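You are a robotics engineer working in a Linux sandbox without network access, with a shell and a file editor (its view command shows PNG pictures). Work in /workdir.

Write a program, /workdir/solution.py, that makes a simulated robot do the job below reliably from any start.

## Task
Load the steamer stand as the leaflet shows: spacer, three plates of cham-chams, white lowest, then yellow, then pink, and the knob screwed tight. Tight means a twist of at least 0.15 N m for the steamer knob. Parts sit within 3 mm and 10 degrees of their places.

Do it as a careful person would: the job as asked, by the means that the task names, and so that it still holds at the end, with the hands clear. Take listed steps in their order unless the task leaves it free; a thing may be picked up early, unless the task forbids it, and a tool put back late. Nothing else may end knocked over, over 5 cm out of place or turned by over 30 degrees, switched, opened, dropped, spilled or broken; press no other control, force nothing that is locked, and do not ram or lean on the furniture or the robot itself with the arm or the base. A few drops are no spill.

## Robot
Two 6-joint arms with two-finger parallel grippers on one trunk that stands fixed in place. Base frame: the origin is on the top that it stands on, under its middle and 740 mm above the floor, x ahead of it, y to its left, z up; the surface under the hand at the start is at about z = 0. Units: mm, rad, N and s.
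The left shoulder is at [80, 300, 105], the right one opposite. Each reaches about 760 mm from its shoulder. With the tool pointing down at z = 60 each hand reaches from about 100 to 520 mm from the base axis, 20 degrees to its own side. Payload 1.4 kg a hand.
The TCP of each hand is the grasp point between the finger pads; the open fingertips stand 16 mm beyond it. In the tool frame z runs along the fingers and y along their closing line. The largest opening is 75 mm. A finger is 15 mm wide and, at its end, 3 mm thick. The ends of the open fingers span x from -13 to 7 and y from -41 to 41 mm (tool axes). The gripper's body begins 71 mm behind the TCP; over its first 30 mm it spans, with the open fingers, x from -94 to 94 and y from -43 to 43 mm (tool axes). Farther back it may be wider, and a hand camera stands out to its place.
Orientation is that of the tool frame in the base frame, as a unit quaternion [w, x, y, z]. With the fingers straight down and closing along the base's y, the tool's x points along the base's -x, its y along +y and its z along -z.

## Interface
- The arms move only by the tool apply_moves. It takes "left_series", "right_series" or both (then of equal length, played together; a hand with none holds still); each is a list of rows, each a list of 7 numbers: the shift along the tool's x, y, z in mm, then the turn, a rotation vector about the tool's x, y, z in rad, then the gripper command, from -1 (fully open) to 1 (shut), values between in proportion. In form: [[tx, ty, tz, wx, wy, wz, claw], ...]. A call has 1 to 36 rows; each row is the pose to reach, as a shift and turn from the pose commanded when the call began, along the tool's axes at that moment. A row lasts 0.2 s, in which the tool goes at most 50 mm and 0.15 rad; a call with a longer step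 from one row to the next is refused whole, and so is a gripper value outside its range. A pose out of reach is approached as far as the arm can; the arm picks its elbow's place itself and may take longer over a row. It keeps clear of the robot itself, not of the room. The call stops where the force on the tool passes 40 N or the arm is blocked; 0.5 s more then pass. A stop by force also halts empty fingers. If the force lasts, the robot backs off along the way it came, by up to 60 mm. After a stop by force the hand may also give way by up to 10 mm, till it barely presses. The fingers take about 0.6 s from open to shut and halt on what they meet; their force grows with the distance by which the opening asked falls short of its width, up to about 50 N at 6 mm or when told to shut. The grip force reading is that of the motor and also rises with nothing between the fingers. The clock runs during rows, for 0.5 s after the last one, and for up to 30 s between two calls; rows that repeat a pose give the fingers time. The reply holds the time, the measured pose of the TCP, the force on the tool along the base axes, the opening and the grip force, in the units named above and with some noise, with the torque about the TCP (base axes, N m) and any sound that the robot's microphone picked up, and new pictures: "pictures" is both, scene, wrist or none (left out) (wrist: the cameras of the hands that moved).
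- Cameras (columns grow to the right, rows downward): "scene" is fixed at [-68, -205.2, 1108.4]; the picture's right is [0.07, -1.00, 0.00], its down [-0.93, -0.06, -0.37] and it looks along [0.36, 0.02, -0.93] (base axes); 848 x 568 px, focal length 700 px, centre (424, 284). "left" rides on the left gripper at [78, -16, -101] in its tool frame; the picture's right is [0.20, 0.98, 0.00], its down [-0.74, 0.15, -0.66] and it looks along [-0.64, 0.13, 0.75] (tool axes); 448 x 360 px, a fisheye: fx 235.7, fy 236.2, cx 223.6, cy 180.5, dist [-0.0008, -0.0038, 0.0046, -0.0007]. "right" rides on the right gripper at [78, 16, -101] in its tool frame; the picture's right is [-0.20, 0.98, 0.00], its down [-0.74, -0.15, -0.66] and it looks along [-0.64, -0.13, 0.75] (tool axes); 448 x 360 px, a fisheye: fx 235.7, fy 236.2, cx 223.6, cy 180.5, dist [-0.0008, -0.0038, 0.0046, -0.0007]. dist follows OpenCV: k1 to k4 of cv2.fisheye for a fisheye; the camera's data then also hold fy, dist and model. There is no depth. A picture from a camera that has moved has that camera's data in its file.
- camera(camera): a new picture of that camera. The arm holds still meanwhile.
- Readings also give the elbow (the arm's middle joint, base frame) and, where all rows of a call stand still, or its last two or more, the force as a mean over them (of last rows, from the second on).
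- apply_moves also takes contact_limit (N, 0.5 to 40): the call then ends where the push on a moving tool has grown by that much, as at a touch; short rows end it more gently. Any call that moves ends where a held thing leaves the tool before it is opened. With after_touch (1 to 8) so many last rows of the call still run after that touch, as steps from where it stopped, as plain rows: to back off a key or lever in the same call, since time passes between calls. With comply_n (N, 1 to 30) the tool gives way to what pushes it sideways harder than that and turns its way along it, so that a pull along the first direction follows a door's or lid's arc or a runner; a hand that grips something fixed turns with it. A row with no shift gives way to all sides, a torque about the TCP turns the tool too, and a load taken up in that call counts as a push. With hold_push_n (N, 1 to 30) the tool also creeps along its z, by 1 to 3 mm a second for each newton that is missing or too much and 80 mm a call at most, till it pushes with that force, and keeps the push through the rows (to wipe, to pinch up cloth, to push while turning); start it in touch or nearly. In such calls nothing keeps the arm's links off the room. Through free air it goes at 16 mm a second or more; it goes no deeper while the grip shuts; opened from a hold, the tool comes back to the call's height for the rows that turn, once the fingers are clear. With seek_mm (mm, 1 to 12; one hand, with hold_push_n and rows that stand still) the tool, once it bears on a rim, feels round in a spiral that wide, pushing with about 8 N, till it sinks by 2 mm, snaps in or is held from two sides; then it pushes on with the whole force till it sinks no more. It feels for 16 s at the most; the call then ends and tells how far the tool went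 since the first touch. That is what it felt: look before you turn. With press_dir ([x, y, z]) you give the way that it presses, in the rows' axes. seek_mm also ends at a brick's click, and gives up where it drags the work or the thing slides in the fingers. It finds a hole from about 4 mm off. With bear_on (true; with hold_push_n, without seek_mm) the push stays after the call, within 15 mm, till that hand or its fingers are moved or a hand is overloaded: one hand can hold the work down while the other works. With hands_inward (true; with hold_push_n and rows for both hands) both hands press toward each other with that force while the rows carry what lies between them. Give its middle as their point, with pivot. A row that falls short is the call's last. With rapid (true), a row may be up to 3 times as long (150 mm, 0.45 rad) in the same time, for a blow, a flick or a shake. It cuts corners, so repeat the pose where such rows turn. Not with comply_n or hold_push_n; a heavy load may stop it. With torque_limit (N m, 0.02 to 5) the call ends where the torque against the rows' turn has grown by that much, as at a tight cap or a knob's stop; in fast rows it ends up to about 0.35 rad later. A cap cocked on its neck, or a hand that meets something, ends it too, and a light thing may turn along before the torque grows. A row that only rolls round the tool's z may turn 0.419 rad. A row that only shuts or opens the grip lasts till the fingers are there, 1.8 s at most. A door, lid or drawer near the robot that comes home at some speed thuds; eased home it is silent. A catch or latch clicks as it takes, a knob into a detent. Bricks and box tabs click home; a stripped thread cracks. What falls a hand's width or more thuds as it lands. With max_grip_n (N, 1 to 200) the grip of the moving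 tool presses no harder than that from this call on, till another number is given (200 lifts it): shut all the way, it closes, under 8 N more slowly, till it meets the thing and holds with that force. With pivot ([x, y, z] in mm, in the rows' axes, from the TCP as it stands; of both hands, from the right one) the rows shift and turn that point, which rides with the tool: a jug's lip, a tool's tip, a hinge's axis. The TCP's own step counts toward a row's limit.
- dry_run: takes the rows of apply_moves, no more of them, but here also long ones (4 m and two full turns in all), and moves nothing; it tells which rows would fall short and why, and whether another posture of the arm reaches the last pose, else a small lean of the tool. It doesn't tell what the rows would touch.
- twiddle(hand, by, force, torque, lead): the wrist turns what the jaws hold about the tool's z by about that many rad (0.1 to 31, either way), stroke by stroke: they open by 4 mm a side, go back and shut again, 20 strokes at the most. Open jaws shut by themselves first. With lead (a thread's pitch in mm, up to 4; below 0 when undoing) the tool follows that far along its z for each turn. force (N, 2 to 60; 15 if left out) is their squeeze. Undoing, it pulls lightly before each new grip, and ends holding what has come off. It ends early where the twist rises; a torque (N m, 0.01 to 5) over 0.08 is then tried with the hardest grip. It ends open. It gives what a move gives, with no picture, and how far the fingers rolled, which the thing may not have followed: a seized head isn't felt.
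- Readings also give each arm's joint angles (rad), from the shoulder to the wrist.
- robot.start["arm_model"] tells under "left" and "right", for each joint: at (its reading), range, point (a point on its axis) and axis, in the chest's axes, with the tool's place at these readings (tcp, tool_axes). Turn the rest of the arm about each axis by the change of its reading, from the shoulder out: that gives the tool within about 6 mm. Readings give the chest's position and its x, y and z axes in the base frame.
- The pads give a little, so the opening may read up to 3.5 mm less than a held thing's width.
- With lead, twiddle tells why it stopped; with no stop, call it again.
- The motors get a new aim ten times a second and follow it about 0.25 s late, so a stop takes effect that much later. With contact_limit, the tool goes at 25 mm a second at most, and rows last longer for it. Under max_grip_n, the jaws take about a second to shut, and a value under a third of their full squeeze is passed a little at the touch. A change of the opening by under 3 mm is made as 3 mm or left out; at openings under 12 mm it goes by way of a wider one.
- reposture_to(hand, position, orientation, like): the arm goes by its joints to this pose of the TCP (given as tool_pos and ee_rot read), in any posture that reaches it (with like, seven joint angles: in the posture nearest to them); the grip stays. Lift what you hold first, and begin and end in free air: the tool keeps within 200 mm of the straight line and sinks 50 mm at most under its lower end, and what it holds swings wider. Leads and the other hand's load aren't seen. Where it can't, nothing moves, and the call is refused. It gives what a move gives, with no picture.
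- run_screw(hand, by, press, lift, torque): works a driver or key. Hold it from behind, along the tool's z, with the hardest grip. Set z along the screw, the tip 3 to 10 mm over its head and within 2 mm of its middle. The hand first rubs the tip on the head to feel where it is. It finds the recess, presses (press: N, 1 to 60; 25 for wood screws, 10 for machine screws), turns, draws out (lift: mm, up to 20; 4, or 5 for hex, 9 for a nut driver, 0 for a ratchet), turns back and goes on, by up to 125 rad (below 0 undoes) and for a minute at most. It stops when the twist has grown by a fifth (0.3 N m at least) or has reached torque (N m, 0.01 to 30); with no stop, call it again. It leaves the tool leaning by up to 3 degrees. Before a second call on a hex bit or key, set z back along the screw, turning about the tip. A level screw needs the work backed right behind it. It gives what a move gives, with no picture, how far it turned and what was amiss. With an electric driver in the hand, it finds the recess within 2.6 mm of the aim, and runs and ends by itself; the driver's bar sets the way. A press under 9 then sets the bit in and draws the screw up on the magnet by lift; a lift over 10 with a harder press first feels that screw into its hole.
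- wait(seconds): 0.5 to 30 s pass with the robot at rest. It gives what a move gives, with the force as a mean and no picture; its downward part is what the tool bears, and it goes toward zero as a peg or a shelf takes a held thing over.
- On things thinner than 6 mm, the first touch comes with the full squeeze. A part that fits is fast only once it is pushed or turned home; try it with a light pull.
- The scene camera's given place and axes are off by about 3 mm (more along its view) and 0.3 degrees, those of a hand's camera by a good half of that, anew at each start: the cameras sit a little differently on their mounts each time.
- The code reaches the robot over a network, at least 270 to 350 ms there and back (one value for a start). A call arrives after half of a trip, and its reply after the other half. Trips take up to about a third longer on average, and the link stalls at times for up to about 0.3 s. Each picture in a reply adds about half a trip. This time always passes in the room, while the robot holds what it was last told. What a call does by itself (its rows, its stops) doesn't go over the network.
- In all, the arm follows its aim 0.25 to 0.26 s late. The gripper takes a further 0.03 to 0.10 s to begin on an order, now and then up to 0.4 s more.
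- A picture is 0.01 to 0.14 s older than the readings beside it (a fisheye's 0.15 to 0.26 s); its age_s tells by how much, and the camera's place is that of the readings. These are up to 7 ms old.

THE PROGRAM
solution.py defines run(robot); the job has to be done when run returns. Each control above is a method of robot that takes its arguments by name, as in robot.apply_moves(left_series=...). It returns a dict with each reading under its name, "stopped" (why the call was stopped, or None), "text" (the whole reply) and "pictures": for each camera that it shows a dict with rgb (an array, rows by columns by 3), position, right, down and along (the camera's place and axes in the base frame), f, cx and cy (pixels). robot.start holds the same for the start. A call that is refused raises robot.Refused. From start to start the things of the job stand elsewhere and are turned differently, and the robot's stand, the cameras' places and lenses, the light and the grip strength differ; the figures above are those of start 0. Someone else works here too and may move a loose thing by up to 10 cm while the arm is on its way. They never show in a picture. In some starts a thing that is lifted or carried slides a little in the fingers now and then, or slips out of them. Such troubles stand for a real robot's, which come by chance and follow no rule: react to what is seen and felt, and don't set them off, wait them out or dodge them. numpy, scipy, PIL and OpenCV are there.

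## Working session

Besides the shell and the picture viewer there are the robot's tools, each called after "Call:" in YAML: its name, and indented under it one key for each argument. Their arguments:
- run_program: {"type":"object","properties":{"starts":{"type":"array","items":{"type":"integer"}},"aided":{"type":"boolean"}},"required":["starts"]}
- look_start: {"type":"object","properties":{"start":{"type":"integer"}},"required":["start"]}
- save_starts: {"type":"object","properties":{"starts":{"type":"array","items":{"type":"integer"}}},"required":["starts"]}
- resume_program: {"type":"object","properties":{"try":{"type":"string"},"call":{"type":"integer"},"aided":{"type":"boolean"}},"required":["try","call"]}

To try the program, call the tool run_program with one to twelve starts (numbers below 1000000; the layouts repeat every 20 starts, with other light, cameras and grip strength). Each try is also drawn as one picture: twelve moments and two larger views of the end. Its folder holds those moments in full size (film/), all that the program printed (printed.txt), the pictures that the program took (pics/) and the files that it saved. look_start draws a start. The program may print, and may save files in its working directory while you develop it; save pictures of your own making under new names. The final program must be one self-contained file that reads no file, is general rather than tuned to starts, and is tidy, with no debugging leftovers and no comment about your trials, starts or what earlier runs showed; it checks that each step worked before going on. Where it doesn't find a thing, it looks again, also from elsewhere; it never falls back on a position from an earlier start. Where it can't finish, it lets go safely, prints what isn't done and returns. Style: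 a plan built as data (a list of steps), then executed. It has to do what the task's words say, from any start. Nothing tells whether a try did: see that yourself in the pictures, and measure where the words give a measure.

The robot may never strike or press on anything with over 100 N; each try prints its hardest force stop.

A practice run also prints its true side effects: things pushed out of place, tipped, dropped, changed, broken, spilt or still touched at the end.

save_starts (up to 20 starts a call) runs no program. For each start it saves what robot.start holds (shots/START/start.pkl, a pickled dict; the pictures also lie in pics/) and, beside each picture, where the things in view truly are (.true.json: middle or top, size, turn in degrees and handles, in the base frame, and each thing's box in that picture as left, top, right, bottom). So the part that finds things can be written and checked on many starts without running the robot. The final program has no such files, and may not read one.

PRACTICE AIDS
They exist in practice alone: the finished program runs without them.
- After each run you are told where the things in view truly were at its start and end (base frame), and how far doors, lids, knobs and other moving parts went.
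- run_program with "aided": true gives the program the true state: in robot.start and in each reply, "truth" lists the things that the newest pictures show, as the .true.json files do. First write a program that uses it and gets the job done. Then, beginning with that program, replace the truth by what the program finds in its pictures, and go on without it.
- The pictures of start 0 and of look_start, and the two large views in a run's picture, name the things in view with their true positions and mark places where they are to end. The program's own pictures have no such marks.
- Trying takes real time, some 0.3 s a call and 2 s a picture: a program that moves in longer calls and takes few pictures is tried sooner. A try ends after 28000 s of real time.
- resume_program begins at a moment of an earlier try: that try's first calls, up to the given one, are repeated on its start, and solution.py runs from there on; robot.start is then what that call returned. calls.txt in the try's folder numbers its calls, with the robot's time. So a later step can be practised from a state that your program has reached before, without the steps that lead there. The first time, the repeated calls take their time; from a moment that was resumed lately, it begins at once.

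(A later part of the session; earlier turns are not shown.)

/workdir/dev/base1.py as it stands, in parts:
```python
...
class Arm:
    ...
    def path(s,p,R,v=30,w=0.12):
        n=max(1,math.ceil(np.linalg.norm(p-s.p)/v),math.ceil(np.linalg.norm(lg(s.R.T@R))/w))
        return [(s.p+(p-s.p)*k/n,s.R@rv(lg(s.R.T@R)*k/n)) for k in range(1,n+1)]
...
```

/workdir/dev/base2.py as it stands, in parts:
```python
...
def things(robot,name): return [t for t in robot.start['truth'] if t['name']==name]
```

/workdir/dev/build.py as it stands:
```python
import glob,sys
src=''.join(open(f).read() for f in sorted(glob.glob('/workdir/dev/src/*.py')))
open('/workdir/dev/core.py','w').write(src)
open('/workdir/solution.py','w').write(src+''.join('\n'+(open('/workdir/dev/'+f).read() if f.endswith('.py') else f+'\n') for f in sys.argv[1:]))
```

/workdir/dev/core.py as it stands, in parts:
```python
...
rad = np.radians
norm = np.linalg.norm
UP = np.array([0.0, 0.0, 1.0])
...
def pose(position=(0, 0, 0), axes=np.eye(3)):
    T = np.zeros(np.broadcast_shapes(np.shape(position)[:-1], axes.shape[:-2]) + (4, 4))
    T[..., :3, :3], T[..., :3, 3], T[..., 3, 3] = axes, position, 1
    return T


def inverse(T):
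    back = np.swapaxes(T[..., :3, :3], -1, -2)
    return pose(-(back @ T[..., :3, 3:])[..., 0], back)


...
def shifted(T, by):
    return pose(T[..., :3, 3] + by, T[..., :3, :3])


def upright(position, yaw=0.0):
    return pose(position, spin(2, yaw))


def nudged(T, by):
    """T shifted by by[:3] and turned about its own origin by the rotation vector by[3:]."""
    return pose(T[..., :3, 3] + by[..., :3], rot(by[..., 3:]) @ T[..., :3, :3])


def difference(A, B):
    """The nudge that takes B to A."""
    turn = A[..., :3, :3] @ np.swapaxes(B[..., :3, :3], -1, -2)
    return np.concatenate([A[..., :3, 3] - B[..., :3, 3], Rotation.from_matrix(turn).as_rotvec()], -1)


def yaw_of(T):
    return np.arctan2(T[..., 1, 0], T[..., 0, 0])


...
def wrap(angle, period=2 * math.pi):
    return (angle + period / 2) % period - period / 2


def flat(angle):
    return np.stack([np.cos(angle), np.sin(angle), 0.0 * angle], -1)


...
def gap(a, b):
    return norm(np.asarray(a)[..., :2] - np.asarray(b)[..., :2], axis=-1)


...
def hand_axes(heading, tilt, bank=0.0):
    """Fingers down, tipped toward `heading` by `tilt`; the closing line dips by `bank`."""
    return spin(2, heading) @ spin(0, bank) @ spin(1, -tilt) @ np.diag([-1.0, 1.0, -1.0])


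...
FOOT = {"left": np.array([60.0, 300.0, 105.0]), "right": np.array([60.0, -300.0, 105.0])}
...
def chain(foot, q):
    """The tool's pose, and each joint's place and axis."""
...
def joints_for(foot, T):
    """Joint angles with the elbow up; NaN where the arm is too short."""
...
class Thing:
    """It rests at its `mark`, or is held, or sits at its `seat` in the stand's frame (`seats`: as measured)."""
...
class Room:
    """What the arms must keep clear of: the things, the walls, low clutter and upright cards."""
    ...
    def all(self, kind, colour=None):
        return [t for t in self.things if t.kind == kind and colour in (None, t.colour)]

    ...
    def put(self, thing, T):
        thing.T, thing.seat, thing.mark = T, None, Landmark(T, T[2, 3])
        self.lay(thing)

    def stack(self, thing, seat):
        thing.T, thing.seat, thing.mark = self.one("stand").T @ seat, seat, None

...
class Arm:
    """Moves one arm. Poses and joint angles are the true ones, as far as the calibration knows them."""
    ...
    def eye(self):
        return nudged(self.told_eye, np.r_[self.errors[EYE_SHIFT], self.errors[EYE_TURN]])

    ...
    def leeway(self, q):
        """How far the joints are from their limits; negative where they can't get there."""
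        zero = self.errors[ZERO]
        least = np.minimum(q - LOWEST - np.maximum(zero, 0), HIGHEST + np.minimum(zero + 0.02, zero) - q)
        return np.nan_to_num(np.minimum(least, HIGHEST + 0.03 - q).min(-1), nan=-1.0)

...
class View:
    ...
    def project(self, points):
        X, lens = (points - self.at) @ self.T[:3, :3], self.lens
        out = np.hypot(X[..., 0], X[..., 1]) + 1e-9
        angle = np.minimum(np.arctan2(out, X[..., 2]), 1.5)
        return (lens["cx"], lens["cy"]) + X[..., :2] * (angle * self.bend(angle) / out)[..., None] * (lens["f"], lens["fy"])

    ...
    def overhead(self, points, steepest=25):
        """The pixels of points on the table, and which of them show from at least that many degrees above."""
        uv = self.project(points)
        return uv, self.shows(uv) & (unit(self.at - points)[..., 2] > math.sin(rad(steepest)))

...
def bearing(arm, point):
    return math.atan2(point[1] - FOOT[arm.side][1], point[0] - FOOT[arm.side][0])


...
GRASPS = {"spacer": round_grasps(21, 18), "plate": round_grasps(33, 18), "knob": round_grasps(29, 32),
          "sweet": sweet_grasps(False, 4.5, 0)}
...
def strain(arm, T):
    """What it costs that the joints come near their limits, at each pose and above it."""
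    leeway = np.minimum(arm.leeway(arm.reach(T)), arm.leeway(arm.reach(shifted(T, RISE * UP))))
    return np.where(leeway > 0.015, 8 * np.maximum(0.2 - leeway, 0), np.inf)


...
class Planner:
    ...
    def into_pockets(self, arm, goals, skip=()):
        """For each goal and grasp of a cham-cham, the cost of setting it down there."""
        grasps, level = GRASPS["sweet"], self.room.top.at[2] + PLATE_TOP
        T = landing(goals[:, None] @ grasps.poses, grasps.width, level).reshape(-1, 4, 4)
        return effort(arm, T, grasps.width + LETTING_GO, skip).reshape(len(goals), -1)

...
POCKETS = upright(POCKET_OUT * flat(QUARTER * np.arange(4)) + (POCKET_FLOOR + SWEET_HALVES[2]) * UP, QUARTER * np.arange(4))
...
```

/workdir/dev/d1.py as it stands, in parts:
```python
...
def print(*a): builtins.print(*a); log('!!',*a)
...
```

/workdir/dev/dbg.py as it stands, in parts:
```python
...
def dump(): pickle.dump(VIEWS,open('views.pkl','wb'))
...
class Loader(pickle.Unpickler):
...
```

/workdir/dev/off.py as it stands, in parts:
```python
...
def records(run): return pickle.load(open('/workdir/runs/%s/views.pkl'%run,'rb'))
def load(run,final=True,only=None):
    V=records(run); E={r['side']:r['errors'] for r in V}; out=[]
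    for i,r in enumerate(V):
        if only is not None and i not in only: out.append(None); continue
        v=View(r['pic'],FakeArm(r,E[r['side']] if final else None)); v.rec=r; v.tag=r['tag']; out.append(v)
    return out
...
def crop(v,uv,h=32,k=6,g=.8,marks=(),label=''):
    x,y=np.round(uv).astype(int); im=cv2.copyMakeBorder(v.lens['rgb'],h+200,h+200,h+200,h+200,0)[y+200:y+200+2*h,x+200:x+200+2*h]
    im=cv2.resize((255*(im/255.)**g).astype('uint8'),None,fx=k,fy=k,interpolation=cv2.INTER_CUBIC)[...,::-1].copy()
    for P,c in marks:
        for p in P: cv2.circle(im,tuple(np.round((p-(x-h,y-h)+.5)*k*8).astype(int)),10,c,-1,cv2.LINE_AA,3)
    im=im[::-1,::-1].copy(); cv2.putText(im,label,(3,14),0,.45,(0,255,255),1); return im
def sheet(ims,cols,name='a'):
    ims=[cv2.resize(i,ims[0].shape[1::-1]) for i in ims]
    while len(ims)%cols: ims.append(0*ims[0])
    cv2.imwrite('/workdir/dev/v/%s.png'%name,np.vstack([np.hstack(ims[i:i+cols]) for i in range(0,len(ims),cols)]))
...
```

```bash
cd /workdir; cat runs/027_start21/log.txt | cut -c1-400 | head -30; echo; cat runs/027_start22/log.txt | cut -c1-400 | head -24
```

```text
== 0 [0 v0 t0] find the parts
   [45] right hand out of reach, approached as far as the arm can: row 5 (row 5: the arm would meet the other arm; short by 10.0 mm and 0.105 rad)
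   [47] right hand out of reach, approached as far as the arm can: row 2 (row 2: the arm would meet the other arm; short by 5.0 mm and 0.052 rad)
== 1 [76 v30 t236] put the spacer on the stand
[76 v30 t236] take left spacer at [146. 313.   0.]  h46 t-0 b0 -> [208. 312.   0.] h70 t-0 b0 w18 cost 7.7 RELAY
   [77] left hand out of reach, approached as far as the arm can: row 14 (row 14: the arm would meet the robot's body; short by 8.0 mm and 0.017 rad)
!! put the spacer on the stand: the left arm was held up on its way
[80 v30 t253] take left spacer at [146. 313.   0.]  h46 t-0 b0 -> [208. 312.   0.] h70 t-0 b0 w18 cost 7.7 RELAY
   [82] left hand out of reach, approached as far as the arm can: row 1 (row 1: the arm would meet the robot's body; short by 7.0 mm and 0.017 rad)
!! put the spacer on the stand: the left arm was held up on its way
[85 v30 t260] take left spacer at [146. 313.   0.]  h46 t-0 b0 -> [208. 312.   0.] h70 t-0 b0 w18 cost 7.7 RELAY
   [87] left hand out of reach, approached as far as the arm can: row 1 (row 1: the arm would meet the robot's body; short by 7.0 mm and 0.017 rad)
!! put the spacer on the stand: the left arm was held up on its way
[90 v30 t267] take left spacer at [146. 313.   0.]  h46 t-0 b0 -> [208. 312.   0.] h70 t-0 b0 w18 cost 7.7 RELAY
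   [92] left hand out of reach, approached as far as the arm can: row 1 (row 1: the arm would meet the robot's body; short by 7.0 mm and 0.017 rad)
!! put the spacer on the stand: the left arm was held up on its way
[95 v30 t274] take left spacer at [146. 313.   0.]  h46 t-0 b0 -> [208. 312.   0.] h70 t-0 b0 w18 cost 7.7 RELAY
   [97] left hand out of reach, approached as far as the arm can: row 1 (row 1: the arm would meet the robot's body; short by 7.0 mm and 0.017 rad)
!! put the spacer on the stand: the left arm was held up on its way
[100 v30 t281] take left spacer at [146. 313.   0.]  h46 t-0 b0 -> [208. 312.   0.] h70 t-0 b0 w18 cost 7.7 RELAY
   [102] left hand out of reach, approached as far as the arm can: row 1 (row 1: the arm would meet the robot's body; short by 9.0 mm and 0.017 rad)
!! put the spacer on the stand: the left arm was held up on its way
[105 v30 t287] take left spacer at [146. 313.   0.]  h46 t-0 b0 -> [208. 312.   0.] h70 t-0 b0 w18 cost 7.7 RELAY
   [107] left hand out of reach, approached as far as the arm can: row 1 (row 1: the arm would meet the robot's body; short by 8.0 mm and 0.017 rad)
!! put the spacer on the stand: the left arm was held up on its way
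[110 v30 t294] take left spacer at [146. 313.   0.]  h46 t-0 b0 -> [208. 312.   0.] h70 t-0 b0 w18 cost 7.7 RELAY
   [112] left hand out of reach, approached as far as the arm can: row 1 (row 1: the arm would meet the robot's body; short by 8.0 mm and 0.017 rad)
!! put the spacer on the stand: the left arm was held up on its way
[115 v30 t301] take left spacer at [146. 313.   0.]  h46 t-0 b0 -> [208. 312.   0.] h70 t-0 b0 w18 cost 7.7 RELAY
   [117] left hand out of reach, approached as far as the arm can: row 1 (row 1: the arm would meet the robot's body; short by 8.0 mm and 0.017 rad)

== 0 [0 v0 t0] find the parts
== 1 [56 v23 t170] put the spacer on the stand
[56 v23 t170] take right spacer at [238.  17.   0.]  h-43 t40 b0 -> [344.  69. 150.] h-3 t40 b0 w18 cost 2.8
   down [0.2 0.9 1.5]
   opening 18.0 31.3
[71 v26 t207] stack [343.6  68.3  -0.4] y-3 TRUE [343.  70.   0.] y-91 t0
   v26 in hand [0. 0. 0. 0. 0. 0.] 17.8 est [343.  68. 186.] TRUE [344.  69. 186.] y88 t1
   height 155.2 yaw -1
   height 138.3 yaw -1
   height 87.5 yaw -1
[90 v29 t244] stack [343.6  68.3  -0.1] y-1 TRUE [343.  70.   0.] y-91 t0
== 2 [90 v29 t244] clear the space round the stand
== 3 [90 v29 t244] put plate 1 on the stand
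[94 v31 t258] stack [343.5  68.8  -0.1] y-1 TRUE [343.  70.   0.] y-91 t0
[94 v31 t258] take right plate at [338. 287.   0.]  h5 t50 b0 -> [344.  68. 150.] h29 t50 b0 w18 cost 1.8
   [95] right hand out of reach, approached as far as the arm can: row 21 (row 21: the arm would meet the other arm; short by 10.0 mm and 0.07 rad)
!! put plate 1 on the stand: the right arm was held up on its way
!!                                                         ~~~~~~~^^^^^^^^^^
  File "solution.py", line 2114, in perform
    job.recover()
    ~~~~~~~~~~~^^
  File "solution.py", line 1900, in recover
    arm.grip(max(arm.opening, 34), 200)
    ~~~~~~~~^^^^^^^^^^^^^^^^^^^^^^^^^^^
```

```bash
cd /workdir; cat runs/027_start23/log.txt | cut -c1-240
```

```text
== 0 [0 v0 t0] find the parts
== 1 [64 v27 t178] put the spacer on the stand
[64 v27 t178] take left spacer at [349. -40.   0.]  h38 t40 b0 -> [406.  88. 150.] h-12 t40 b0 w18 cost 3.3
   down [-0.4  0.  -0.1]
   opening 18.1 29.0
[79 v30 t222] stack [406.7  88.4  -0.4] y1 TRUE [406.  89.   0.] y-91 t0
   v30 in hand [ 0.5 -0.1 -0.1 -4.2  0.2 -4.5] 18.1 est [404.  89. 187.] TRUE [405.  89. 187.] y91 t1
   height 155.8 yaw 7
   height 140.2 yaw 7
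   height 85.9 yaw 8
[98 v33 t259] stack [406.3  88.7  -0.1] y8 TRUE [406.  89.   0.] y-91 t0
== 2 [98 v33 t259] clear the space round the stand
[98 v33 t259] take left yellow cham-cham askew at [503. -77.  11.] [0. 0. 0. 0.] h7 t40 b-8 -> [ 416. -156.   22.] h-23 t40 b-8 w24 cost 2.0 RELAY
   down [-0.6  0.1 -0.2]
   opening 24.2 6.6
   v34 in hand [ 0.5  0.   0.6 -0.4 -0.4 -0.4] 24.2 est [ 421. -153.   66.] TRUE [ 420. -153.   66.] y-75 t0
   down [ 1.  -0.5  0.9]
   v35 put [ 415.1 -155.4   22. ] [  0. -13. -11. -16.] TRUE [ 414. -156.   22.] y-75 t0
== 3 [118 v36 t297] put plate 1 on the stand
[122 v38 t312] stack [406.7  88.7  -0.3] y8 TRUE [406.  89.   0.] y-91 t0
[122 v38 t312] take left plate at [355. 496.  -0.]  h-73 t45 b0 -> [406.  89. 150.] h39 t45 b0 w18 cost 1.4
   down [ 0.3 -0.3  0.3]
   opening 17.8 51.0
   v39 in hand [ 0.4  0.  -0.2  0.1 -0.  -0.3] 17.8 est [404.  89. 184.] TRUE [405.  89. 184.] y97 t0
   height 154.8 yaw 7
   height 139.2 yaw 8
   height 67.7 yaw 8
[151 v42 t372] stack [406.6  88.6   0.1] y7 TRUE [406.  89.  35.] y97 t0
== 4 [151 v42 t372] lay the white cham-chams in it
[151 v42 t372] take left white cham-cham at [269. -16.  10.] [  0. -37. -20. -47.] h-8 t8 b8 -> [412.  43.  48.] h-47 t8 b8 w24 cost 0.4
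   down [-0.3 -0.1 -0.5]
   opening 24.1 6.4
   v43 in hand [-0.7  0.1  0.5  3.1 -3.5 -0. ] 24.1 est [408.  43.  91.] TRUE [407.  43.  92.] y-83 t0
   down [0.3 0.  0.1]
[168 v45 t402] take left white cham-cham at [ 195. -185.   10.] [  0. -15. -25. -39.] h14 t40 b0 -> [401. 134.  48.] h-58 t40 b0 w24 cost 1.2
   down [-0.2 -0.2 -0.1]
   opening 23.7 6.4
   v46 in hand [-0.8  0.1  0.3 -0.5 -1.1  0.7] 23.7 est [401. 135.  95.] TRUE [401. 136.  95.] y-83 t0
   down [-0.4 -0.4  0.3]
[186 v48 t437] take right white cham-cham askew at [ 408. -332.   13.] [0. 0. 0. 0.] h-82 t-0 b0 -> [ 416. -260.   22.] h-96 t-0 b0 w24 cost 5.0 RELAY
   down [ 0.2 -0.3 -0.6]
   opening 23.7 6.8
   v49 in hand [-0.4 -0.6  0.   0.6  5.7  0.2] 23.7 est [ 415. -259.   72.] TRUE [ 415. -260.   71.] y-90 t9
   down [ 0.1 -0.1 -0.1]
   v50 put [ 415.6 -258.6   22. ] [  0.  -8.  -4. -13.] TRUE [ 415. -258.   22.] y-90 t0
[206 v53 t485] take right white cham-cham at [ 416. -258.   22.] [  0. -21. -14. -37.] h84 t40 b0 -> [361.  83.  48.] h-45 t40 b0 w24 cost 1.2
   down [-0.1 -0.2  0.4]
   opening 23.5 6.2
   v54 in hand [ 1.2 -0.4 -0.4 -2.7  0.6  6.5] 23.5 est [360.  82.  97.] TRUE [361.  82.  97.] y-173 t0
   down [ 0.   0.1 -0.6]
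[227 v57 t531] take right white cham-cham askew at [430. -78.  21.] [0. 0. 0. 0.] h23 t8 b0 -> [286. -26.  10.] h100 t8 b0 w24 cost 4.9 RELAY
   down [-0.5  0.2  0.4]
   opening 23.8 5.9
   v58 in hand [-0.9 -0.3 -2.1  0.3 -3.2  0.2] 23.8 est [287. -26.  56.] TRUE [287. -27.  57.] y150 t1
   down [-0.5 -0.1  0.2]
   v59 put [286.5 -27.7  10. ] [  0. -18.  -4. -13.] TRUE [286. -28.  10.] y151 t0
[248 v61 t577] take left white cham-cham at [287. -28.  10.] [  0. -20. -24. -33.] h27 t16 b8 -> [452.  94.  48.] h35 t16 b8 w24 cost 1.9
   down [ 0.3  0.1 -0. ]
   opening 24.4 4.3
   v62 in hand [ 0.6  0.  -0.4  0.2 -1.6 -0.5] 24.4 est [453.  88.  97.] TRUE [452.  87.  97.] y-173 t1
   down [ 0.3 -0.2  0.2]
   pocket 2 [0.4 0.3 0.8] y0 t1
   pocket 0 [ 0.3 -0.6 -0.2] y0 t1
   pocket 3 [ 0.5  1.3 -0.2] y0 t1
   pocket 1 [-0.7 -0.5  0.8] y3 t1
== 5 [267 v65 t615] put plate 2 on the stand
[271 v67 t628] stack [406.7  88.7   0.3] y7 TRUE [406.  89.  35.] y97 t1
[271 v67 t628] take left plate at [330. 279.   0.]  h-59 t35 b0 -> [407.  89. 150.] h-29 t35 b0 w18 cost 0.1
   down [ 0.3 -0.1  0.4]
   opening 17.9 51.3
   v68 in hand [-0.4  0.  -0.2  0.5 -0.3  0.2] 17.9 est [406.  89. 185.] TRUE [406.  89. 185.] y-83 t0
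   height 153.3 yaw 7
   height 137.8 yaw 7
   height 78.5 yaw 7
[296 v71 t676] stack [406.4  88.7   0. ] y7 TRUE [406.  89.  75.] y-83 t0
== 6 [296 v71 t676] lay the yellow cham-chams in it
[296 v71 t676] take left yellow cham-cham at [152. -97.  10.] [  0. -46. -45. -52.] h-47 t16 b0 -> [361.  83.  88.] h43 t16 b0 w24 cost 0.2
   down [ 0.1 -1.  -0.6]
   opening 23.8 6.1
   v72 in hand [-0.1  0.2 -0.   1.6 -1.7 -0.5] 23.8 est [360.  83. 134.] TRUE [359.  82. 134.] y-173 t0
   down [ 0.1 -0.   0.5]
[315 v74 t717] take left yellow cham-cham at [194. -28.  10.] [  0. -70. -25. -56.] h66 t16 b8 -> [412.  43.  88.] h-47 t16 b8 w24 cost 0.6
   down [ 0.  -0.3  0.6]
   opening 24.4 4.2
   v75 in hand [-0.4  0.1  0.9  2.  -3.  -0. ] 24.4 est [405.  43. 133.] TRUE [404.  44. 134.] y96 t0
   down [ 0.1  0.2 -0.8]
[338 v79 t756] take left yellow cham-cham at [ 284. -217.   22.] [  0. -83. -53. -16.] h-20 t32 b0 -> [402. 134.  88.] h-58 t32 b0 w24 cost 0.8
   down [-0.7  0.  -1.5]
   opening 23.7 6.5
   v80 in hand [-0.2  0.   0.1 -2.  -1.1  2. ] 23.7 est [402. 135. 134.] TRUE [402. 136. 134.] y96 t0
   down [ 0.1 -0.6 -0.1]
[360 v82 t796] take right yellow cham-cham at [ 415. -155.   22.] [  0. -51. -83. -49.] h-97 t-0 b0 -> [286. -26.  10.] h-80 t-0 b0 w24 cost 4.7 RELAY
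   down [0.3 0.3 0.6]
   opening 23.8 6.1
   v83 in hand [ 0.1 -0.3 -0.5 -1.6 -2.1  0.8] 23.8 est [285. -26.  59.] TRUE [284. -26.  58.] y-30 t0
   down [ 0.4  0.1 -0.1]
   v84 put [285.6 -26.7  10. ] [  0. -18.  -5. -20.] TRUE [285. -26.  10.] y-29 t0
[379 v86 t838] take left yellow cham-cham at [286. -27.  10.] [  0. -18. -25. -28.] h26 t16 b-8 -> [452.  94.  88.] h34 t16 b-8 w24 cost 1.1
   down [-0.6 -0.6 -0.2]
   opening 24.3 3.5
   v87 in hand [ 0.3  0.1 -0.6  3.5 -1.4 -1.4] 24.3 est [452. 102. 136.] TRUE [452. 101. 135.] y6 t0
   down [-0.8 -0.4  0.2]
!! lay the yellow cham-chams in it: the yellow cham-cham is not where it was
   [499] left hand out of reach, approached as far as the arm can: row 2 (row 2: the arm would meet the robot's body; short by 14.0 mm and 0.035 rad)
!! STUCK cannot find the yellow cham-cham
```

View /workdir/runs/027_start20/film.png

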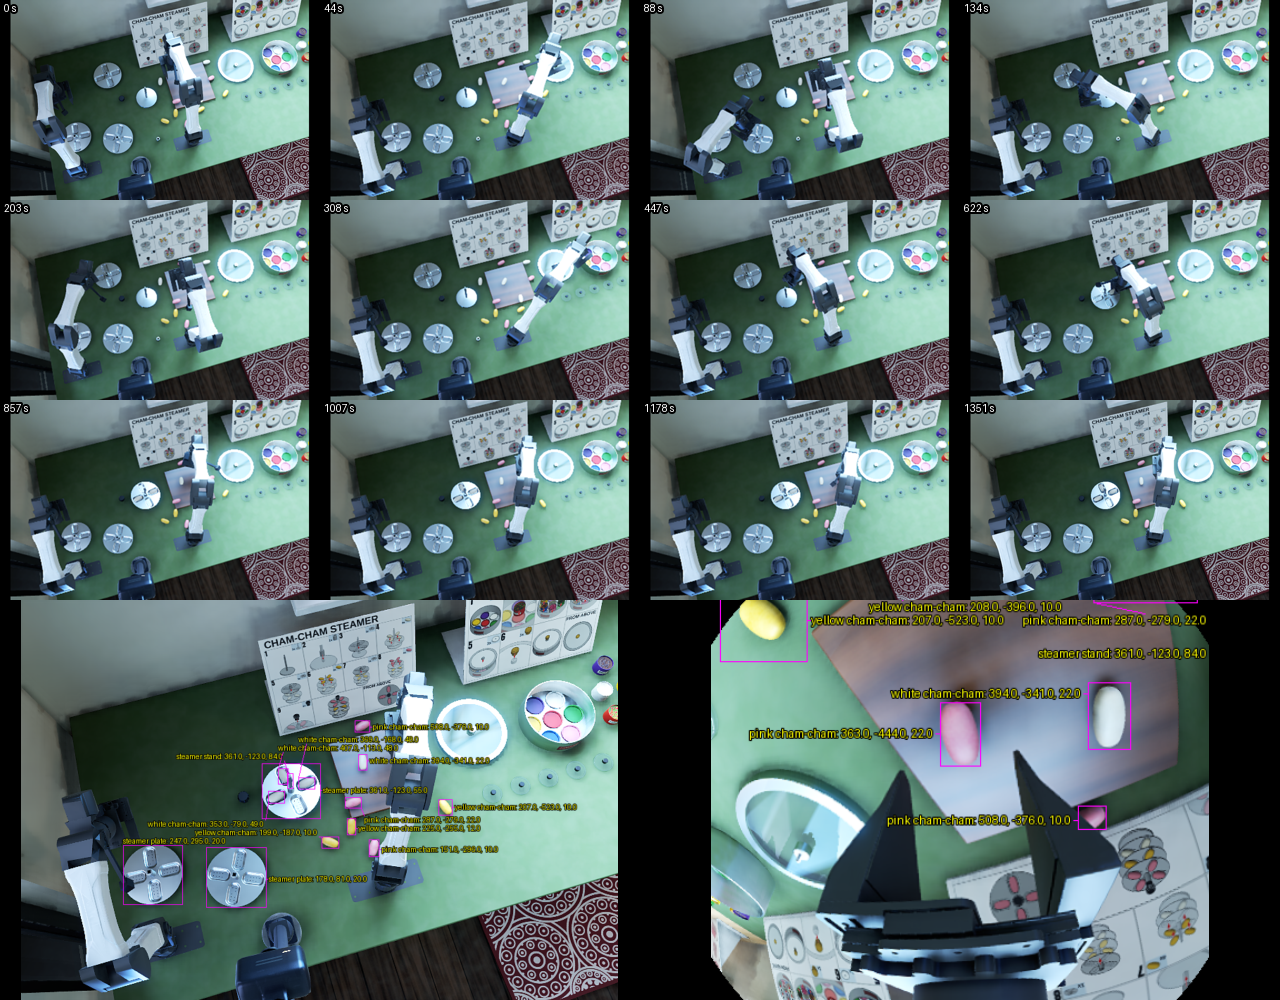

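```bash
cd /workdir/dev; cat off.py | head -80; cat t41.py; cat vm.py
```

```text
# offline helpers: rebuild views from a views.pkl
exec(open('/workdir/dev/core.py').read()); exec(open('/workdir/dev/dbg.py').read())
class FakeArm(Arm):
    def __init__(s,r,errors=None):
        s.side=r['side']; s.errors=(r['errors'] if errors is None else errors).copy(); s.told_eye=r['told_eye']; s.opening=r['opening']; s._state=r['state']; s.held=None; s.first_motors=r.get('first')
    @property
    def state(s): return s._state
def records(run): return pickle.load(open('/workdir/runs/%s/views.pkl'%run,'rb'))
def load(run,final=True,only=None):
    V=records(run); E={r['side']:r['errors'] for r in V}; out=[]
    for i,r in enumerate(V):
        if only is not None and i not in only: out.append(None); continue
        v=View(r['pic'],FakeArm(r,E[r['side']] if final else None)); v.rec=r; v.tag=r['tag']; out.append(v)
    return out
def replay(run):
    V=records(run); room=Room(); A={}
    for r in V:
        if r['side'] not in A: A[r['side']]=FakeArm(r,USUAL)
    room.arms=list(A.values()); eyes=Eyes(room)
    def views():
        for r in V:
            a=A[r['side']]; a._state=r['state']; a.opening=r['opening']; v=View(r['pic'],a); v.rec=r; v.tag=r['tag']; yield v
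    return room,eyes,views()
def all_truth(V):
    T={}
    for r in V:
        for t in r['truth'] or []: T[(t['name'],tuple(t['centre']))]=t
    return list(T.values())
def crop(v,uv,h=32,k=6,g=.8,marks=(),label=''):
    x,y=np.round(uv).astype(int); im=cv2.copyMakeBorder(v.lens['rgb'],h+200,h+200,h+200,h+200,0)[y+200:y+200+2*h,x+200:x+200+2*h]
    im=cv2.resize((255*(im/255.)**g).astype('uint8'),None,fx=k,fy=k,interpolation=cv2.INTER_CUBIC)[...,::-1].copy()
    for P,c in marks:
        for p in P: cv2.circle(im,tuple(np.round((p-(x-h,y-h)+.5)*k*8).astype(int)),10,c,-1,cv2.LINE_AA,3)
    im=im[::-1,::-1].copy(); cv2.putText(im,label,(3,14),0,.45,(0,255,255),1); return im
def sheet(ims,cols,name='a'):
    ims=[cv2.resize(i,ims[0].shape[1::-1]) for i in ims]
    while len(ims)%cols: ims.append(0*ims[0])
    cv2.imwrite('/workdir/dev/v/%s.png'%name,np.vstack([np.hstack(ims[i:i+cols]) for i in range(0,len(ims),cols)]))
import sys
def compare(room,AT):
    out=[]
    for t in room.things:
        if t.kind=='board': out.append('board %s %.0f'%(t.at[:2].round(),np.degrees(yaw_of(t.T)))); continue
        m=[x for x in AT if (x['name'] in KIND or 'cham' in x['name']) and from_truth(x).kind==t.kind and from_truth(x).colour==t.colour and gap(x['centre'],t.at)<25]
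        if not m: out.append('%s@%s?'%(t,t.at[:2].round())); continue
        x=from_truth(m[0]); d=t.at-x.at; tilt=m[0].get('tilt',0); dy=np.degrees(wrap(yaw_of(t.T)-yaw_of(x.T),math.pi if t.kind=='sweet' else QUARTER))*(t.kind not in('knob','stand'))
        if norm(d)>2.5 or abs(dy)>4 or t.kind=='sweet' and (tilt%180 or t.askew or t.roll or not t.roll_is_sure):
            out.append('%s d%s y%.0f'%(t,d.round(),dy)+(' tilt%d %s'%(tilt,'askew' if t.askew else (t.votes-t.votes.max()).round()) if t.kind=='sweet' else ''))
    return out
def load_room(run):
    d=pickle.load(open('/workdir/runs/%s/room.pkl'%run,'rb')); room=Room(); room.heights,room.to_cards,room.left_wall=d['heights'],d['to_cards'],d['wall']
    for k,c,T,v in d['things']:
        t=Thing(k,T,c); t.votes=v; room.things.append(t)
    for t in room.things:
        if t.kind!='board': room.put(t,t.T)
    return room,d
exec(open('/workdir/dev/off.py').read())
class Rb: pass
def setup(run):
    room,d=load_room(run); rb=Rb(); rb.start=pickle.load(open('/workdir/shots/%d/start.pkl'%(int(run.split('start')[1])%20),'rb'))
    room.arms=[Arm(rb,s,room) for s in FOOT]
    for a in room.arms: a.errors=d['errors'][a.side]
    sc=Rb(); sc.arms=[a for a,p in zip(room.arms,d['practice']) if p>=2]
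    for t in room.all('sweet'):
        if t.bed: t.votes*=0
    return room,Planner(room,sc),sc
def tell(m):
    if m is None: return 'NONE'
    T=m.goal@m.grasp; z=T[:3,2]; h=np.degrees(wrap(math.atan2(-T[0,1],T[1,1])-bearing(m.arm,T[:3,3]))); 
    return '%s%s %.1f h%.0f t%.0f b%.0f'%(m.arm.side[0],('R%d(%d,%d)'%(m.width,*m.goal[:2,3]) if m.relay else ''),m.cost,h,np.degrees(math.asin(-T[2,0])),np.degrees(math.asin(T[2,1])))
def do(room,m):
    for a in room.arms: a.parked=a is not m.arm
    if m.relay: m.thing.votes=m.thing.votes*0; room.put(m.thing,upright(m.goal[:3,3],yaw_of(m.goal)))
    else: m.thing.mark=None; m.thing.T=m.goal; m.thing.seat=inverse(room.one('stand').T)@m.goal
for run in sys.argv[1:]:
    room,pl,sc=setup(run); st=room.one('stand'); st.T=upright(st.at,rad(float(os.environ.get('YAW',0)) if (os:=__import__('os')) else 0)); t0=time.time(); print(run,st.at[:2].round())
    def thread(kind):
        out=[]
        for i in range(3):
            goals=st.T@upright(ON_THE_ROD*UP,QUARTER*np.arange(4)); things=room.loose(kind)
            m=pl.best([t for t in things if pl.shaded(t)] or things,goals,{a:pl.onto_rod(a,goals,kind) for a in sc.arms}); out.append(tell(m))
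            if m is None: break
            if not m.relay:
                out.append(str(np.degrees(swing(m.arm,shifted(m.goal@m.grasp,5*UP),1.1,46,[m.thing])).round())); m=m._replace(goal=st.T@pose(room.next_seat*UP))
            do(room,m)
            if not m.relay: break
        return '; '.join(out)
    print('  spacer',thread('spacer'))
    for c in COLOURS:
        if c=='white':
            room.things.append(g:=Thing('stack',st.T)); out=[]
            hard=[t for t in room.loose() if t.kind!='plate' and (pl.shaded(t) or min(pl.picks(a,t,G).min() for a in sc.arms for G in [GRASPS[t.kind]]+[BY_THE_ENDS]*(t.kind=='sweet'))>6)]
            room.things.remove(g)
            for t in hard: m=pl.relay(t); out.append(tell(m)); m and do(room,m)
            print('  room',out)
        print('  plate',thread('plate'),end=' :: '); free=[0,1,2,3]; out=[]
        while free and len(out)<12:
            goals=np.array([room.top.T@upright(POCKET_OUT*flat(k*QUARTER)+13.2*UP,k*QUARTER+f) for k in free for f in (0,math.pi)])
            m=pl.best(room.loose('sweet',c),goals,{a:pl.into_pockets(a,goals) for a in sc.arms}); out.append(tell(m))
            if m is None: break
            do(room,m)
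            if not m.relay: free.pop([np.allclose(g,m.goal) for g in goals].index(True)//2)
        print('; '.join(out))
    print('  knob',thread('knob'),'%.0fs'%(time.time()-t0))
import pickle,sys,numpy as np,cv2
# usage: vm.py run idx,idx,... cols scale gamma [crop x0,y0,x1,y1]
V=pickle.load(open(sys.argv[1]+'/views.pkl','rb'))
sel=sys.argv[2].split(',')
idx=[int(s) for s in sel] if sel[0].isdigit() else [i for i,v in enumerate(V) if any(v['tag'].startswith(s) for s in sel)]
cols=int(sys.argv[3]); k=float(sys.argv[4]); g=float(sys.argv[5]) if len(sys.argv)>5 else 1
ims=[]
for i in idx[:24]:
    im=V[i]['pic']['rgb']
    if len(sys.argv)>6: x0,y0,x1,y1=map(int,sys.argv[6].split(',')); im=im[y0:y1,x0:x1]
    im=(255*(im/255.)**g).astype('uint8'); im=cv2.resize(im,None,fx=k,fy=k,interpolation=cv2.INTER_CUBIC)[...,::-1].copy()
    cv2.putText(im,'%d %s'%(i,V[i]['tag']),(4,14),0,.5,(0,255,255),1); ims.append(im)
while len(ims)%cols: ims.append(0*ims[0])
cv2.imwrite('/workdir/dev/v/a.png',np.vstack([np.hstack(ims[i:i+cols]) for i in range(0,len(ims),cols)]))
```

```bash
cd /workdir/dev; cat >> off.py <<'E'
def state(run,name):
    return Loader(open('/workdir/runs/%s/%s.pkl'%(run,name if isinstance(name,str) else 'state%d'%name),'rb')).load()
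def hb(arm,T): return 'h%.0f t%.0f b%.0f'%(np.degrees(wrap(math.atan2(-T[0,1],T[1,1])-bearing(arm,T[:3,3]))),np.degrees(math.asin(-T[2,0])),np.degrees(math.asin(T[2,1])))
E
cat > t57.py <<'E'
exec(open('/workdir/dev/off.py').read())
job=state('027_start20',4); room=job.room; V=records('027_start20')
print([(a.side,job.eyes.practice[a]) for a in room.arms], room.left_wall)
r=V[84]
for k,c,T,seat in r['things']:
    if c=='white' or k in('plate','stand'): print(k,c,T[:3,3].round(),np.degrees(yaw_of(T)).round(),seat is not None)
top=room.top
for t in room.all('sweet','white'): room.things.remove(t)
for k,c,T,seat in r['things']:
    if c=='white':
        t=Thing(k,T,c); room.things.append(t)
        if seat is None: room.put(t,T)
        else: room.stack(t,seat)
for P in POCKETS:
    G=top.T@np.array([P,P@upright((0,0,0),math.pi)])
    for a in room.arms:
        c=job.planner.into_pockets(a,G,room.all('sweet'))
        g,k=np.unravel_index(c.argmin(),c.shape)
        print(G[0,:3,3].round(),a.side,np.isfinite(c).sum(),c.min().round(1),hb(a,G[g]@GRASPS['sweet'].poses[k]))
        if P is POCKETS[2] or True:
            T=(G[:,None]@GRASPS['sweet'].poses).reshape(-1,4,4); s=strain(a,T); print('     reachable',np.isfinite(s).sum(), sorted({hb(a,t)[:-3].strip(' b') for t in T[np.isfinite(s)]})[:12])
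E
python3 t57.py
```

```text
[('left', 12), ('right', 44)] 447.57476011205625
stand None [ 360. -122.    0.] 10.0 False
plate None [ 360. -122.   35.] 10.0 True
plate None [178.  81.   0.] -23.0 False
plate None [247. 294.  -0.] -3.0 False
sweet white [ 406. -113.   49.] 11.0 True
sweet white [ 368. -167.   49.] -82.0 True
sweet white [ 414. -714.   10.] -56.0 False
sweet white [353. -78.  49.] 99.0 True
[ 406. -114.   48.] left 2 1.6 h60 t15 b-16
     reachable 22 ['h-120 t-23', 'h-120 t-24', 'h-120 t-31', 'h-120 t-32', 'h60 t15', 'h60 t23', 'h60 t31', 'h60 t32', 'h60 t38', 'h61 t40']
[ 406. -114.   48.] right 14 0.0 h-18 t8 b16
     reachable 56 ['h-18 t-0', 'h-18 t15', 'h-18 t16', 'h-18 t23', 'h-18 t24', 'h-18 t31', 'h-18 t32', 'h-18 t38', 'h-18 t40', 'h-18 t8', 'h-19 t15', 'h-19 t16']
[352. -77.  48.] left 10 0.0 h-29 t38 b-16
     reachable 38 ['h-28 t15', 'h-28 t16', 'h-28 t23', 'h-28 t24', 'h-28 t31', 'h-28 t32', 'h-28 t38', 'h-28 t40', 'h-28 t8', 'h-29 t31', 'h-29 t38']
[352. -77.  48.] right 24 0.0 h62 t-15 b-16
     reachable 116 ['h-117 t-0', 'h-117 t-15', 'h-117 t-16', 'h-117 t-23', 'h-117 t-24', 'h-117 t-31', 'h-117 t-32', 'h-117 t-8', 'h-118 t-0', 'h-118 t-8', 'h-118 t8', 'h62 t-0']
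[ 315. -130.   48.] left 30 0.0 h-110 t-32 b8
     reachable 50 ['h-110 t-24', 'h-110 t-31', 'h-110 t-32', 'h-111 t-0', 'h-111 t-15', 'h-111 t-16', 'h-111 t-23', 'h-111 t-24', 'h-111 t-8', 'h69 t-0', 'h69 t-8', 'h69 t15']
[ 315. -130.   48.] right 10 0.0 h-25 t38 b-16
     reachable 70 ['h-23 t-0', 'h-23 t-15', 'h-23 t-8', 'h-23 t15', 'h-23 t23', 'h-23 t8', 'h-24 t-0', 'h-24 t-8', 'h-24 t16', 'h-24 t24', 'h-24 t31', 'h-24 t32']
[ 368. -167.   48.] left 0 inf h-24 t-31 b-16
     reachable 16 ['h-23 t31', 'h-23 t38', 'h-24 t32', 'h-24 t38', 'h-24 t40']
[ 368. -167.   48.] right 52 0.0 h-103 t-32 b0
     reachable 138 ['h-102 t-31', 'h-103 t-0', 'h-103 t-15', 'h-103 t-16', 'h-103 t-23', 'h-103 t-24', 'h-103 t-31', 'h-103 t-32', 'h-103 t-8', 'h-103 t8', 'h-104 t-0', 'h-104 t15']
```

```bash
cd /workdir/dev; cat > t58.py <<'E'
exec(open('/workdir/dev/off.py').read())
V=records('027_start20')
for i in range(64,80):
    print(i,V[i]['tag'],[T[:2,3].round() for k,c,T,s in V[i]['things'] if c=='white'])
E
python3 t58.py; python3 vm.py ../runs/027_start20 67,68,69,71,72,73 3 1 0.9
```

```text
64 g/inspect [array([ 470., -517.]), array([ 369., -167.]), array([ 430., -225.]), array([ 415., -715.])]
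65 g/fill [array([ 470., -517.]), array([ 368., -167.]), array([ 430., -225.]), array([ 415., -715.])]
66 g/take [array([ 470., -517.]), array([ 368., -167.]), array([ 430., -225.]), array([ 415., -715.])]
67 g/follow_hunch [array([ 470., -517.]), array([ 368., -167.]), array([ 414., -715.])]
68 g/make_sure_of_roll [array([ 470., -517.]), array([ 368., -168.]), array([ 414., -715.]), array([ 387., -354.])]
69 g/make_sure_of_roll [array([ 470., -517.]), array([ 368., -168.]), array([ 414., -715.]), array([ 387., -355.])]
70 g/take [array([ 470., -517.]), array([ 368., -168.]), array([ 414., -715.]), array([ 387., -354.])]
71 g/search [array([ 470., -517.]), array([ 368., -168.]), array([ 414., -715.])]
72 g/make_sure_of_roll [array([ 470., -517.]), array([ 368., -168.]), array([ 414., -714.]), array([ 428., -213.])]
73 g/make_sure_of_roll [array([ 470., -517.]), array([ 368., -168.]), array([ 414., -714.]), array([ 428., -213.])]
74 g/take [array([ 470., -517.]), array([ 368., -168.]), array([ 414., -714.]), array([ 428., -213.])]
75 g/inspect [array([ 470., -517.]), array([ 368., -168.]), array([ 414., -714.]), array([347., -79.])]
76 g/fill [array([ 470., -517.]), array([ 368., -168.]), array([ 414., -714.]), array([352., -77.])]
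77 g/take [array([ 470., -517.]), array([ 368., -168.]), array([ 414., -714.]), array([353., -78.])]
78 g/inspect [array([ 441., -441.]), array([ 368., -168.]), array([ 414., -714.]), array([353., -78.])]
79 g/put_aside [array([ 442., -442.]), array([ 368., -168.]), array([ 414., -714.]), array([353., -78.])]
```

View /workdir/dev/v/a.png

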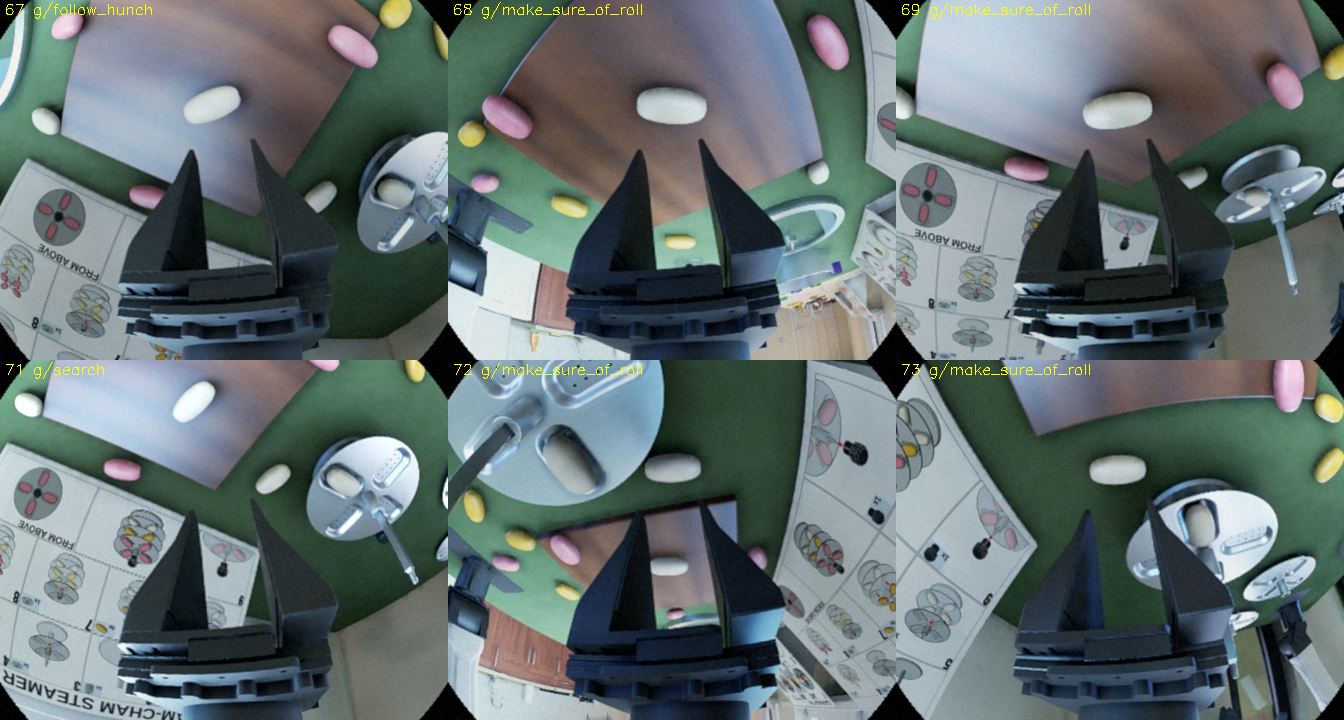

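```bash
cd /workdir/dev; cat > t58.py <<'E'
exec(open('/workdir/dev/off.py').read())
V=load('027_start20',only=range(52)); ims=[]
p=np.array([415,-715,10.])
for i,v in enumerate(V[:52]):
    uv,ok=v.overhead(p[None],20)
    if ok[0] and norm(v.at-p)<450: ims.append(crop(v,uv[0],40,3,1,label='%d %.0f'%(i,norm(v.at-p))))
V=load('027_start23',only=range(87,93)); p=np.array([452,94,88.])
for i in range(87,91):
    v=V[i]; ims.append(crop(v,v.project(p),80,1.5,1,label='%d %.0f %s'%(i,norm(v.at-p),v.tag)))
sheet(ims,5)
import json,glob
D=[]
for s in range(20):
    T={}
    for f in glob.glob('/workdir/shots/%d/**/*.true.json'%s,recursive=True):
        j=json.load(open(f)); j=j if isinstance(j,list) else j.get('things',j)
        for t in j: T[(t['name'],tuple(t['centre']))]=t
    b=[t for t in T.values() if 'board' in t['name']]; st=[t for t in T.values() if 'stand' in t['name']]
    c=np.array([t['centre'] for t in T.values() if 'cham-cham' in t['name']])
    if st and len(c): D.append((s,len(c),gap(c,st[0]['centre']).max().round(),(c[:,1]-st[0]['centre'][1]).min(),(c[:,1]-st[0]['centre'][1]).max(),c[:,0].min(),c[:,0].max()))
print(np.array(D))
E
python3 t58.py
```

```text
[[   0.   11.  445. -433.  -61.  199.  508.]
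 [   1.   11.  407. -379.  -18.  166.  506.]
 [   2.   11.  389. -366.   74.  145.  506.]
 [   3.   10.  420. -420. -105.  194.  503.]
 [   4.   11.  434. -425.   32.  190.  494.]
 [   5.   11.  339. -310.  -31.  171.  510.]
 [   6.   11.  402. -394.  -11.  198.  514.]
 [   7.   11.  436. -399.   34.  157.  515.]
 [   8.   11.  433. -418.  169.  142.  482.]
 [   9.   11.  453. -440.  -38.  201.  498.]
 [  10.   11.  458. -410.   47.  172.  505.]
 [  11.   11.  414. -414.   37.  141.  514.]
 [  12.   11.  378. -369.   -8.  159.  508.]
 [  13.   11.  442. -416.  -91.  169.  497.]
 [  14.   11.  443. -438.   31.  202.  508.]
 [  15.   11.  430. -428. -117.  226.  499.]
 [  16.   11.  434. -407.  -52.  173.  512.]
 [  17.   11.  436. -380.  -16.  200.  495.]
 [  18.   11.  431. -398.   15.  178.  494.]
 [  19.   11.  414. -413.   18.  142.  500.]]
```

View /workdir/dev/v/a.png

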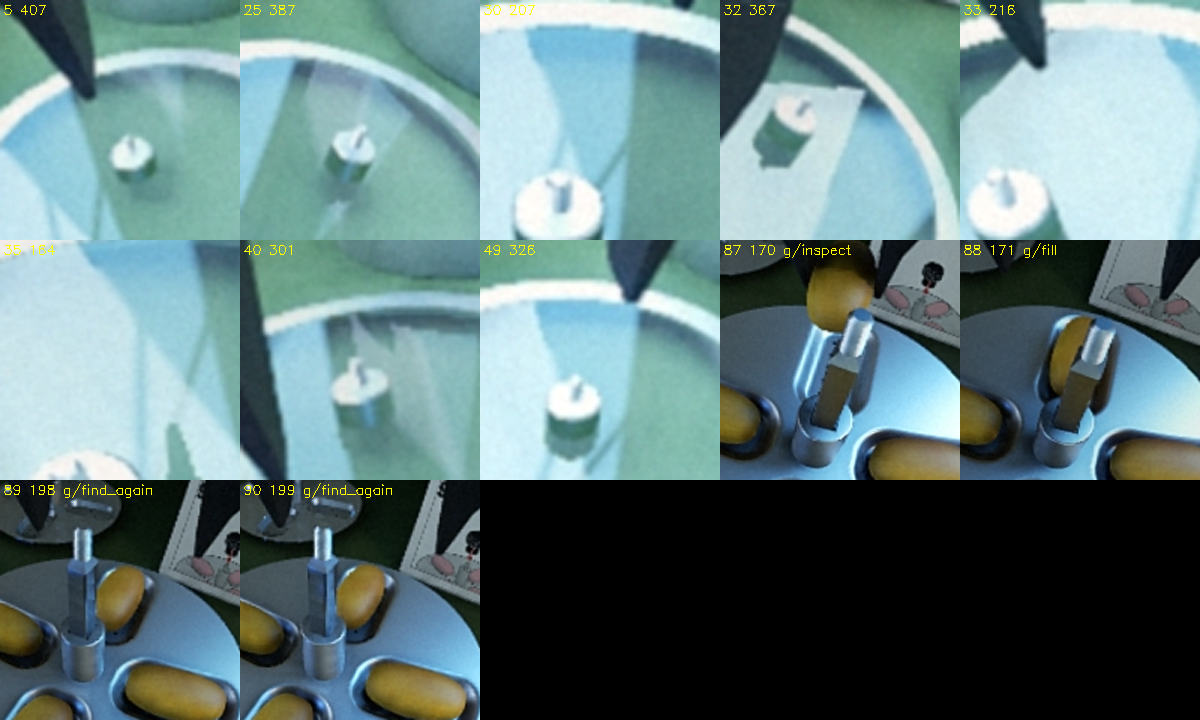

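```bash
cd /workdir/dev; grep -n "^ *\(219\|220\|243\)" ../runs/027_start20/calls.txt | cut -c1-200; cat > x8.py <<'E'
def run(robot):
    room=Room(); room.arms=[Arm(robot,side,room) for side in FOOT]; L,R=room.arms
    for a in room.arms: a.errors=a.errors*0
    rng=np.random.default_rng(1); out=[]
    def rows(a,Ts): return np.c_[difference(inverse(a.aim)@np.array(Ts),np.eye(4)),-np.ones(len(Ts))].tolist()
    t0=time.time()
    while len(out)<260:
        a=L; sw=rng.uniform(-2.2,1.5); r=rng.uniform(30,200); z=rng.uniform(15,200)
        T=pose(FOOT[a.side]*(1,1,0)+r*flat(sw)+z*UP,hand_axes(sw+rng.uniform(-2.2,2.2),rad(rng.uniform(-40,45))))
        far=shifted(T,(330-r)*flat(sw)); path=nudged(far,difference(T,far)*np.linspace(0,1,24)[:,None])
        q=joints_for(pose(FOOT[a.side]),path); ok=a.leeway(q)>0.03
        n=np.argmin(np.r_[ok,False])
        if n<12: continue
        q0=a.motors; pre=chain(pose(FOOT[a.side]),q0+np.linspace(0,1,9)[1:-1,None]*(q[0]-q0))[0]
        Ts=np.concatenate([pre,path[:n]])
        try: r=robot.dry_run(left_series=rows(a,Ts))
        except robot.Refused as e: print(e); continue
        out.append((Ts,r['text']))
    pickle.dump(out,open('probe.pkl','wb')); print(time.time()-t0)
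    for T,t in out[:4]: print(t[:500])
E
python3 build.py dbg.py x8.py
```

```text
219:219 643.5 s apply_moves
220:220 646.5 s apply_moves
243:243 700.3 s apply_moves
```

Call:
run_program:
  starts: [21]
  aided: true

```text
start 21: the program ran to its end; ended at 91 s after 260 calls; force stops 0; side effects: none; picture: runs/028_start21/film.png
truly, at the start (base frame, mm): steamer stand middle [356.0, 259.0, 84.0], turned -91.0 degrees; spacer sleeve middle [145.0, 312.0, 12.0], turned 127.0 degrees; steamer plate middle [208.0, 446.0, 20.0], turned -67.0 degrees; white cham-cham middle [238.0, 241.0, 10.0], turned -85.0 degrees; white cham-cham middle [382.0, 163.0, 10.0], turned -168.0 degrees; white cham-cham middle [181.0, 198.0, 10.0], turned -115.0 degrees; white cham-cham middle [497.0, 52.0, 15.0], turned 155.0 degrees; steamer plate middle [318.0, 695.0, 20.0], turned 71.0 degrees; yellow cham-cham middle [166.0, 104.0, 10.0], turned -2.0 degrees; yellow cham-cham middle [506.0, -40.0, 10.0], turned 137.0 degrees; yellow cham-cham middle [208.0, -120.0, 10.0], turned -88.0 degrees; yellow cham-cham middle [259.0, 23.0, 22.0], turned 12.0 degrees; steamer plate middle [553.0, 455.0, 20.0], turned -41.0 degrees; pink cham-cham middle [188.0, 45.0, 10.0], turned 149.0 degrees; pink cham-cham middle [410.0, -55.0, 22.0], turned -48.0 degrees; pink cham-cham middle [414.0, 22.0, 22.0], turned -89.0 degrees
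truly, at the end (base frame, mm): steamer stand middle [356.0, 259.0, 84.0], turned -91.0 degrees; spacer sleeve middle [145.0, 312.0, 12.0], turned 127.0 degrees; steamer plate middle [208.0, 446.0, 20.0], turned -67.0 degrees; white cham-cham middle [238.0, 241.0, 10.0], turned -85.0 degrees; white cham-cham middle [382.0, 163.0, 10.0], turned -168.0 degrees; white cham-cham middle [181.0, 198.0, 10.0], turned -115.0 degrees; white cham-cham middle [497.0, 52.0, 15.0], turned 155.0 degrees; steamer plate middle [318.0, 695.0, 20.0], turned 71.0 degrees; yellow cham-cham middle [166.0, 104.0, 10.0], turned -2.0 degrees; yellow cham-cham middle [506.0, -40.0, 10.0], turned 137.0 degrees; yellow cham-cham middle [208.0, -120.0, 10.0], turned -88.0 degrees; yellow cham-cham middle [259.0, 23.0, 22.0], turned 12.0 degrees; steamer plate middle [553.0, 455.0, 20.0], turned -41.0 degrees; pink cham-cham middle [188.0, 45.0, 10.0], turned 149.0 degrees; pink cham-cham middle [410.0, -55.0, 22.0], turned -48.0 degrees; pink cham-cham middle [414.0, 22.0, 22.0], turned -89.0 degrees
75.96516680717468
every row is in reach
every row is in reach
left hand would fall short: row 27, 28, 29, 30 (row 27: the arm would meet the robot's body; short by 9.0 mm and 0.0 rad; no clear posture reaches the last pose from here)
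every row is in reach
```

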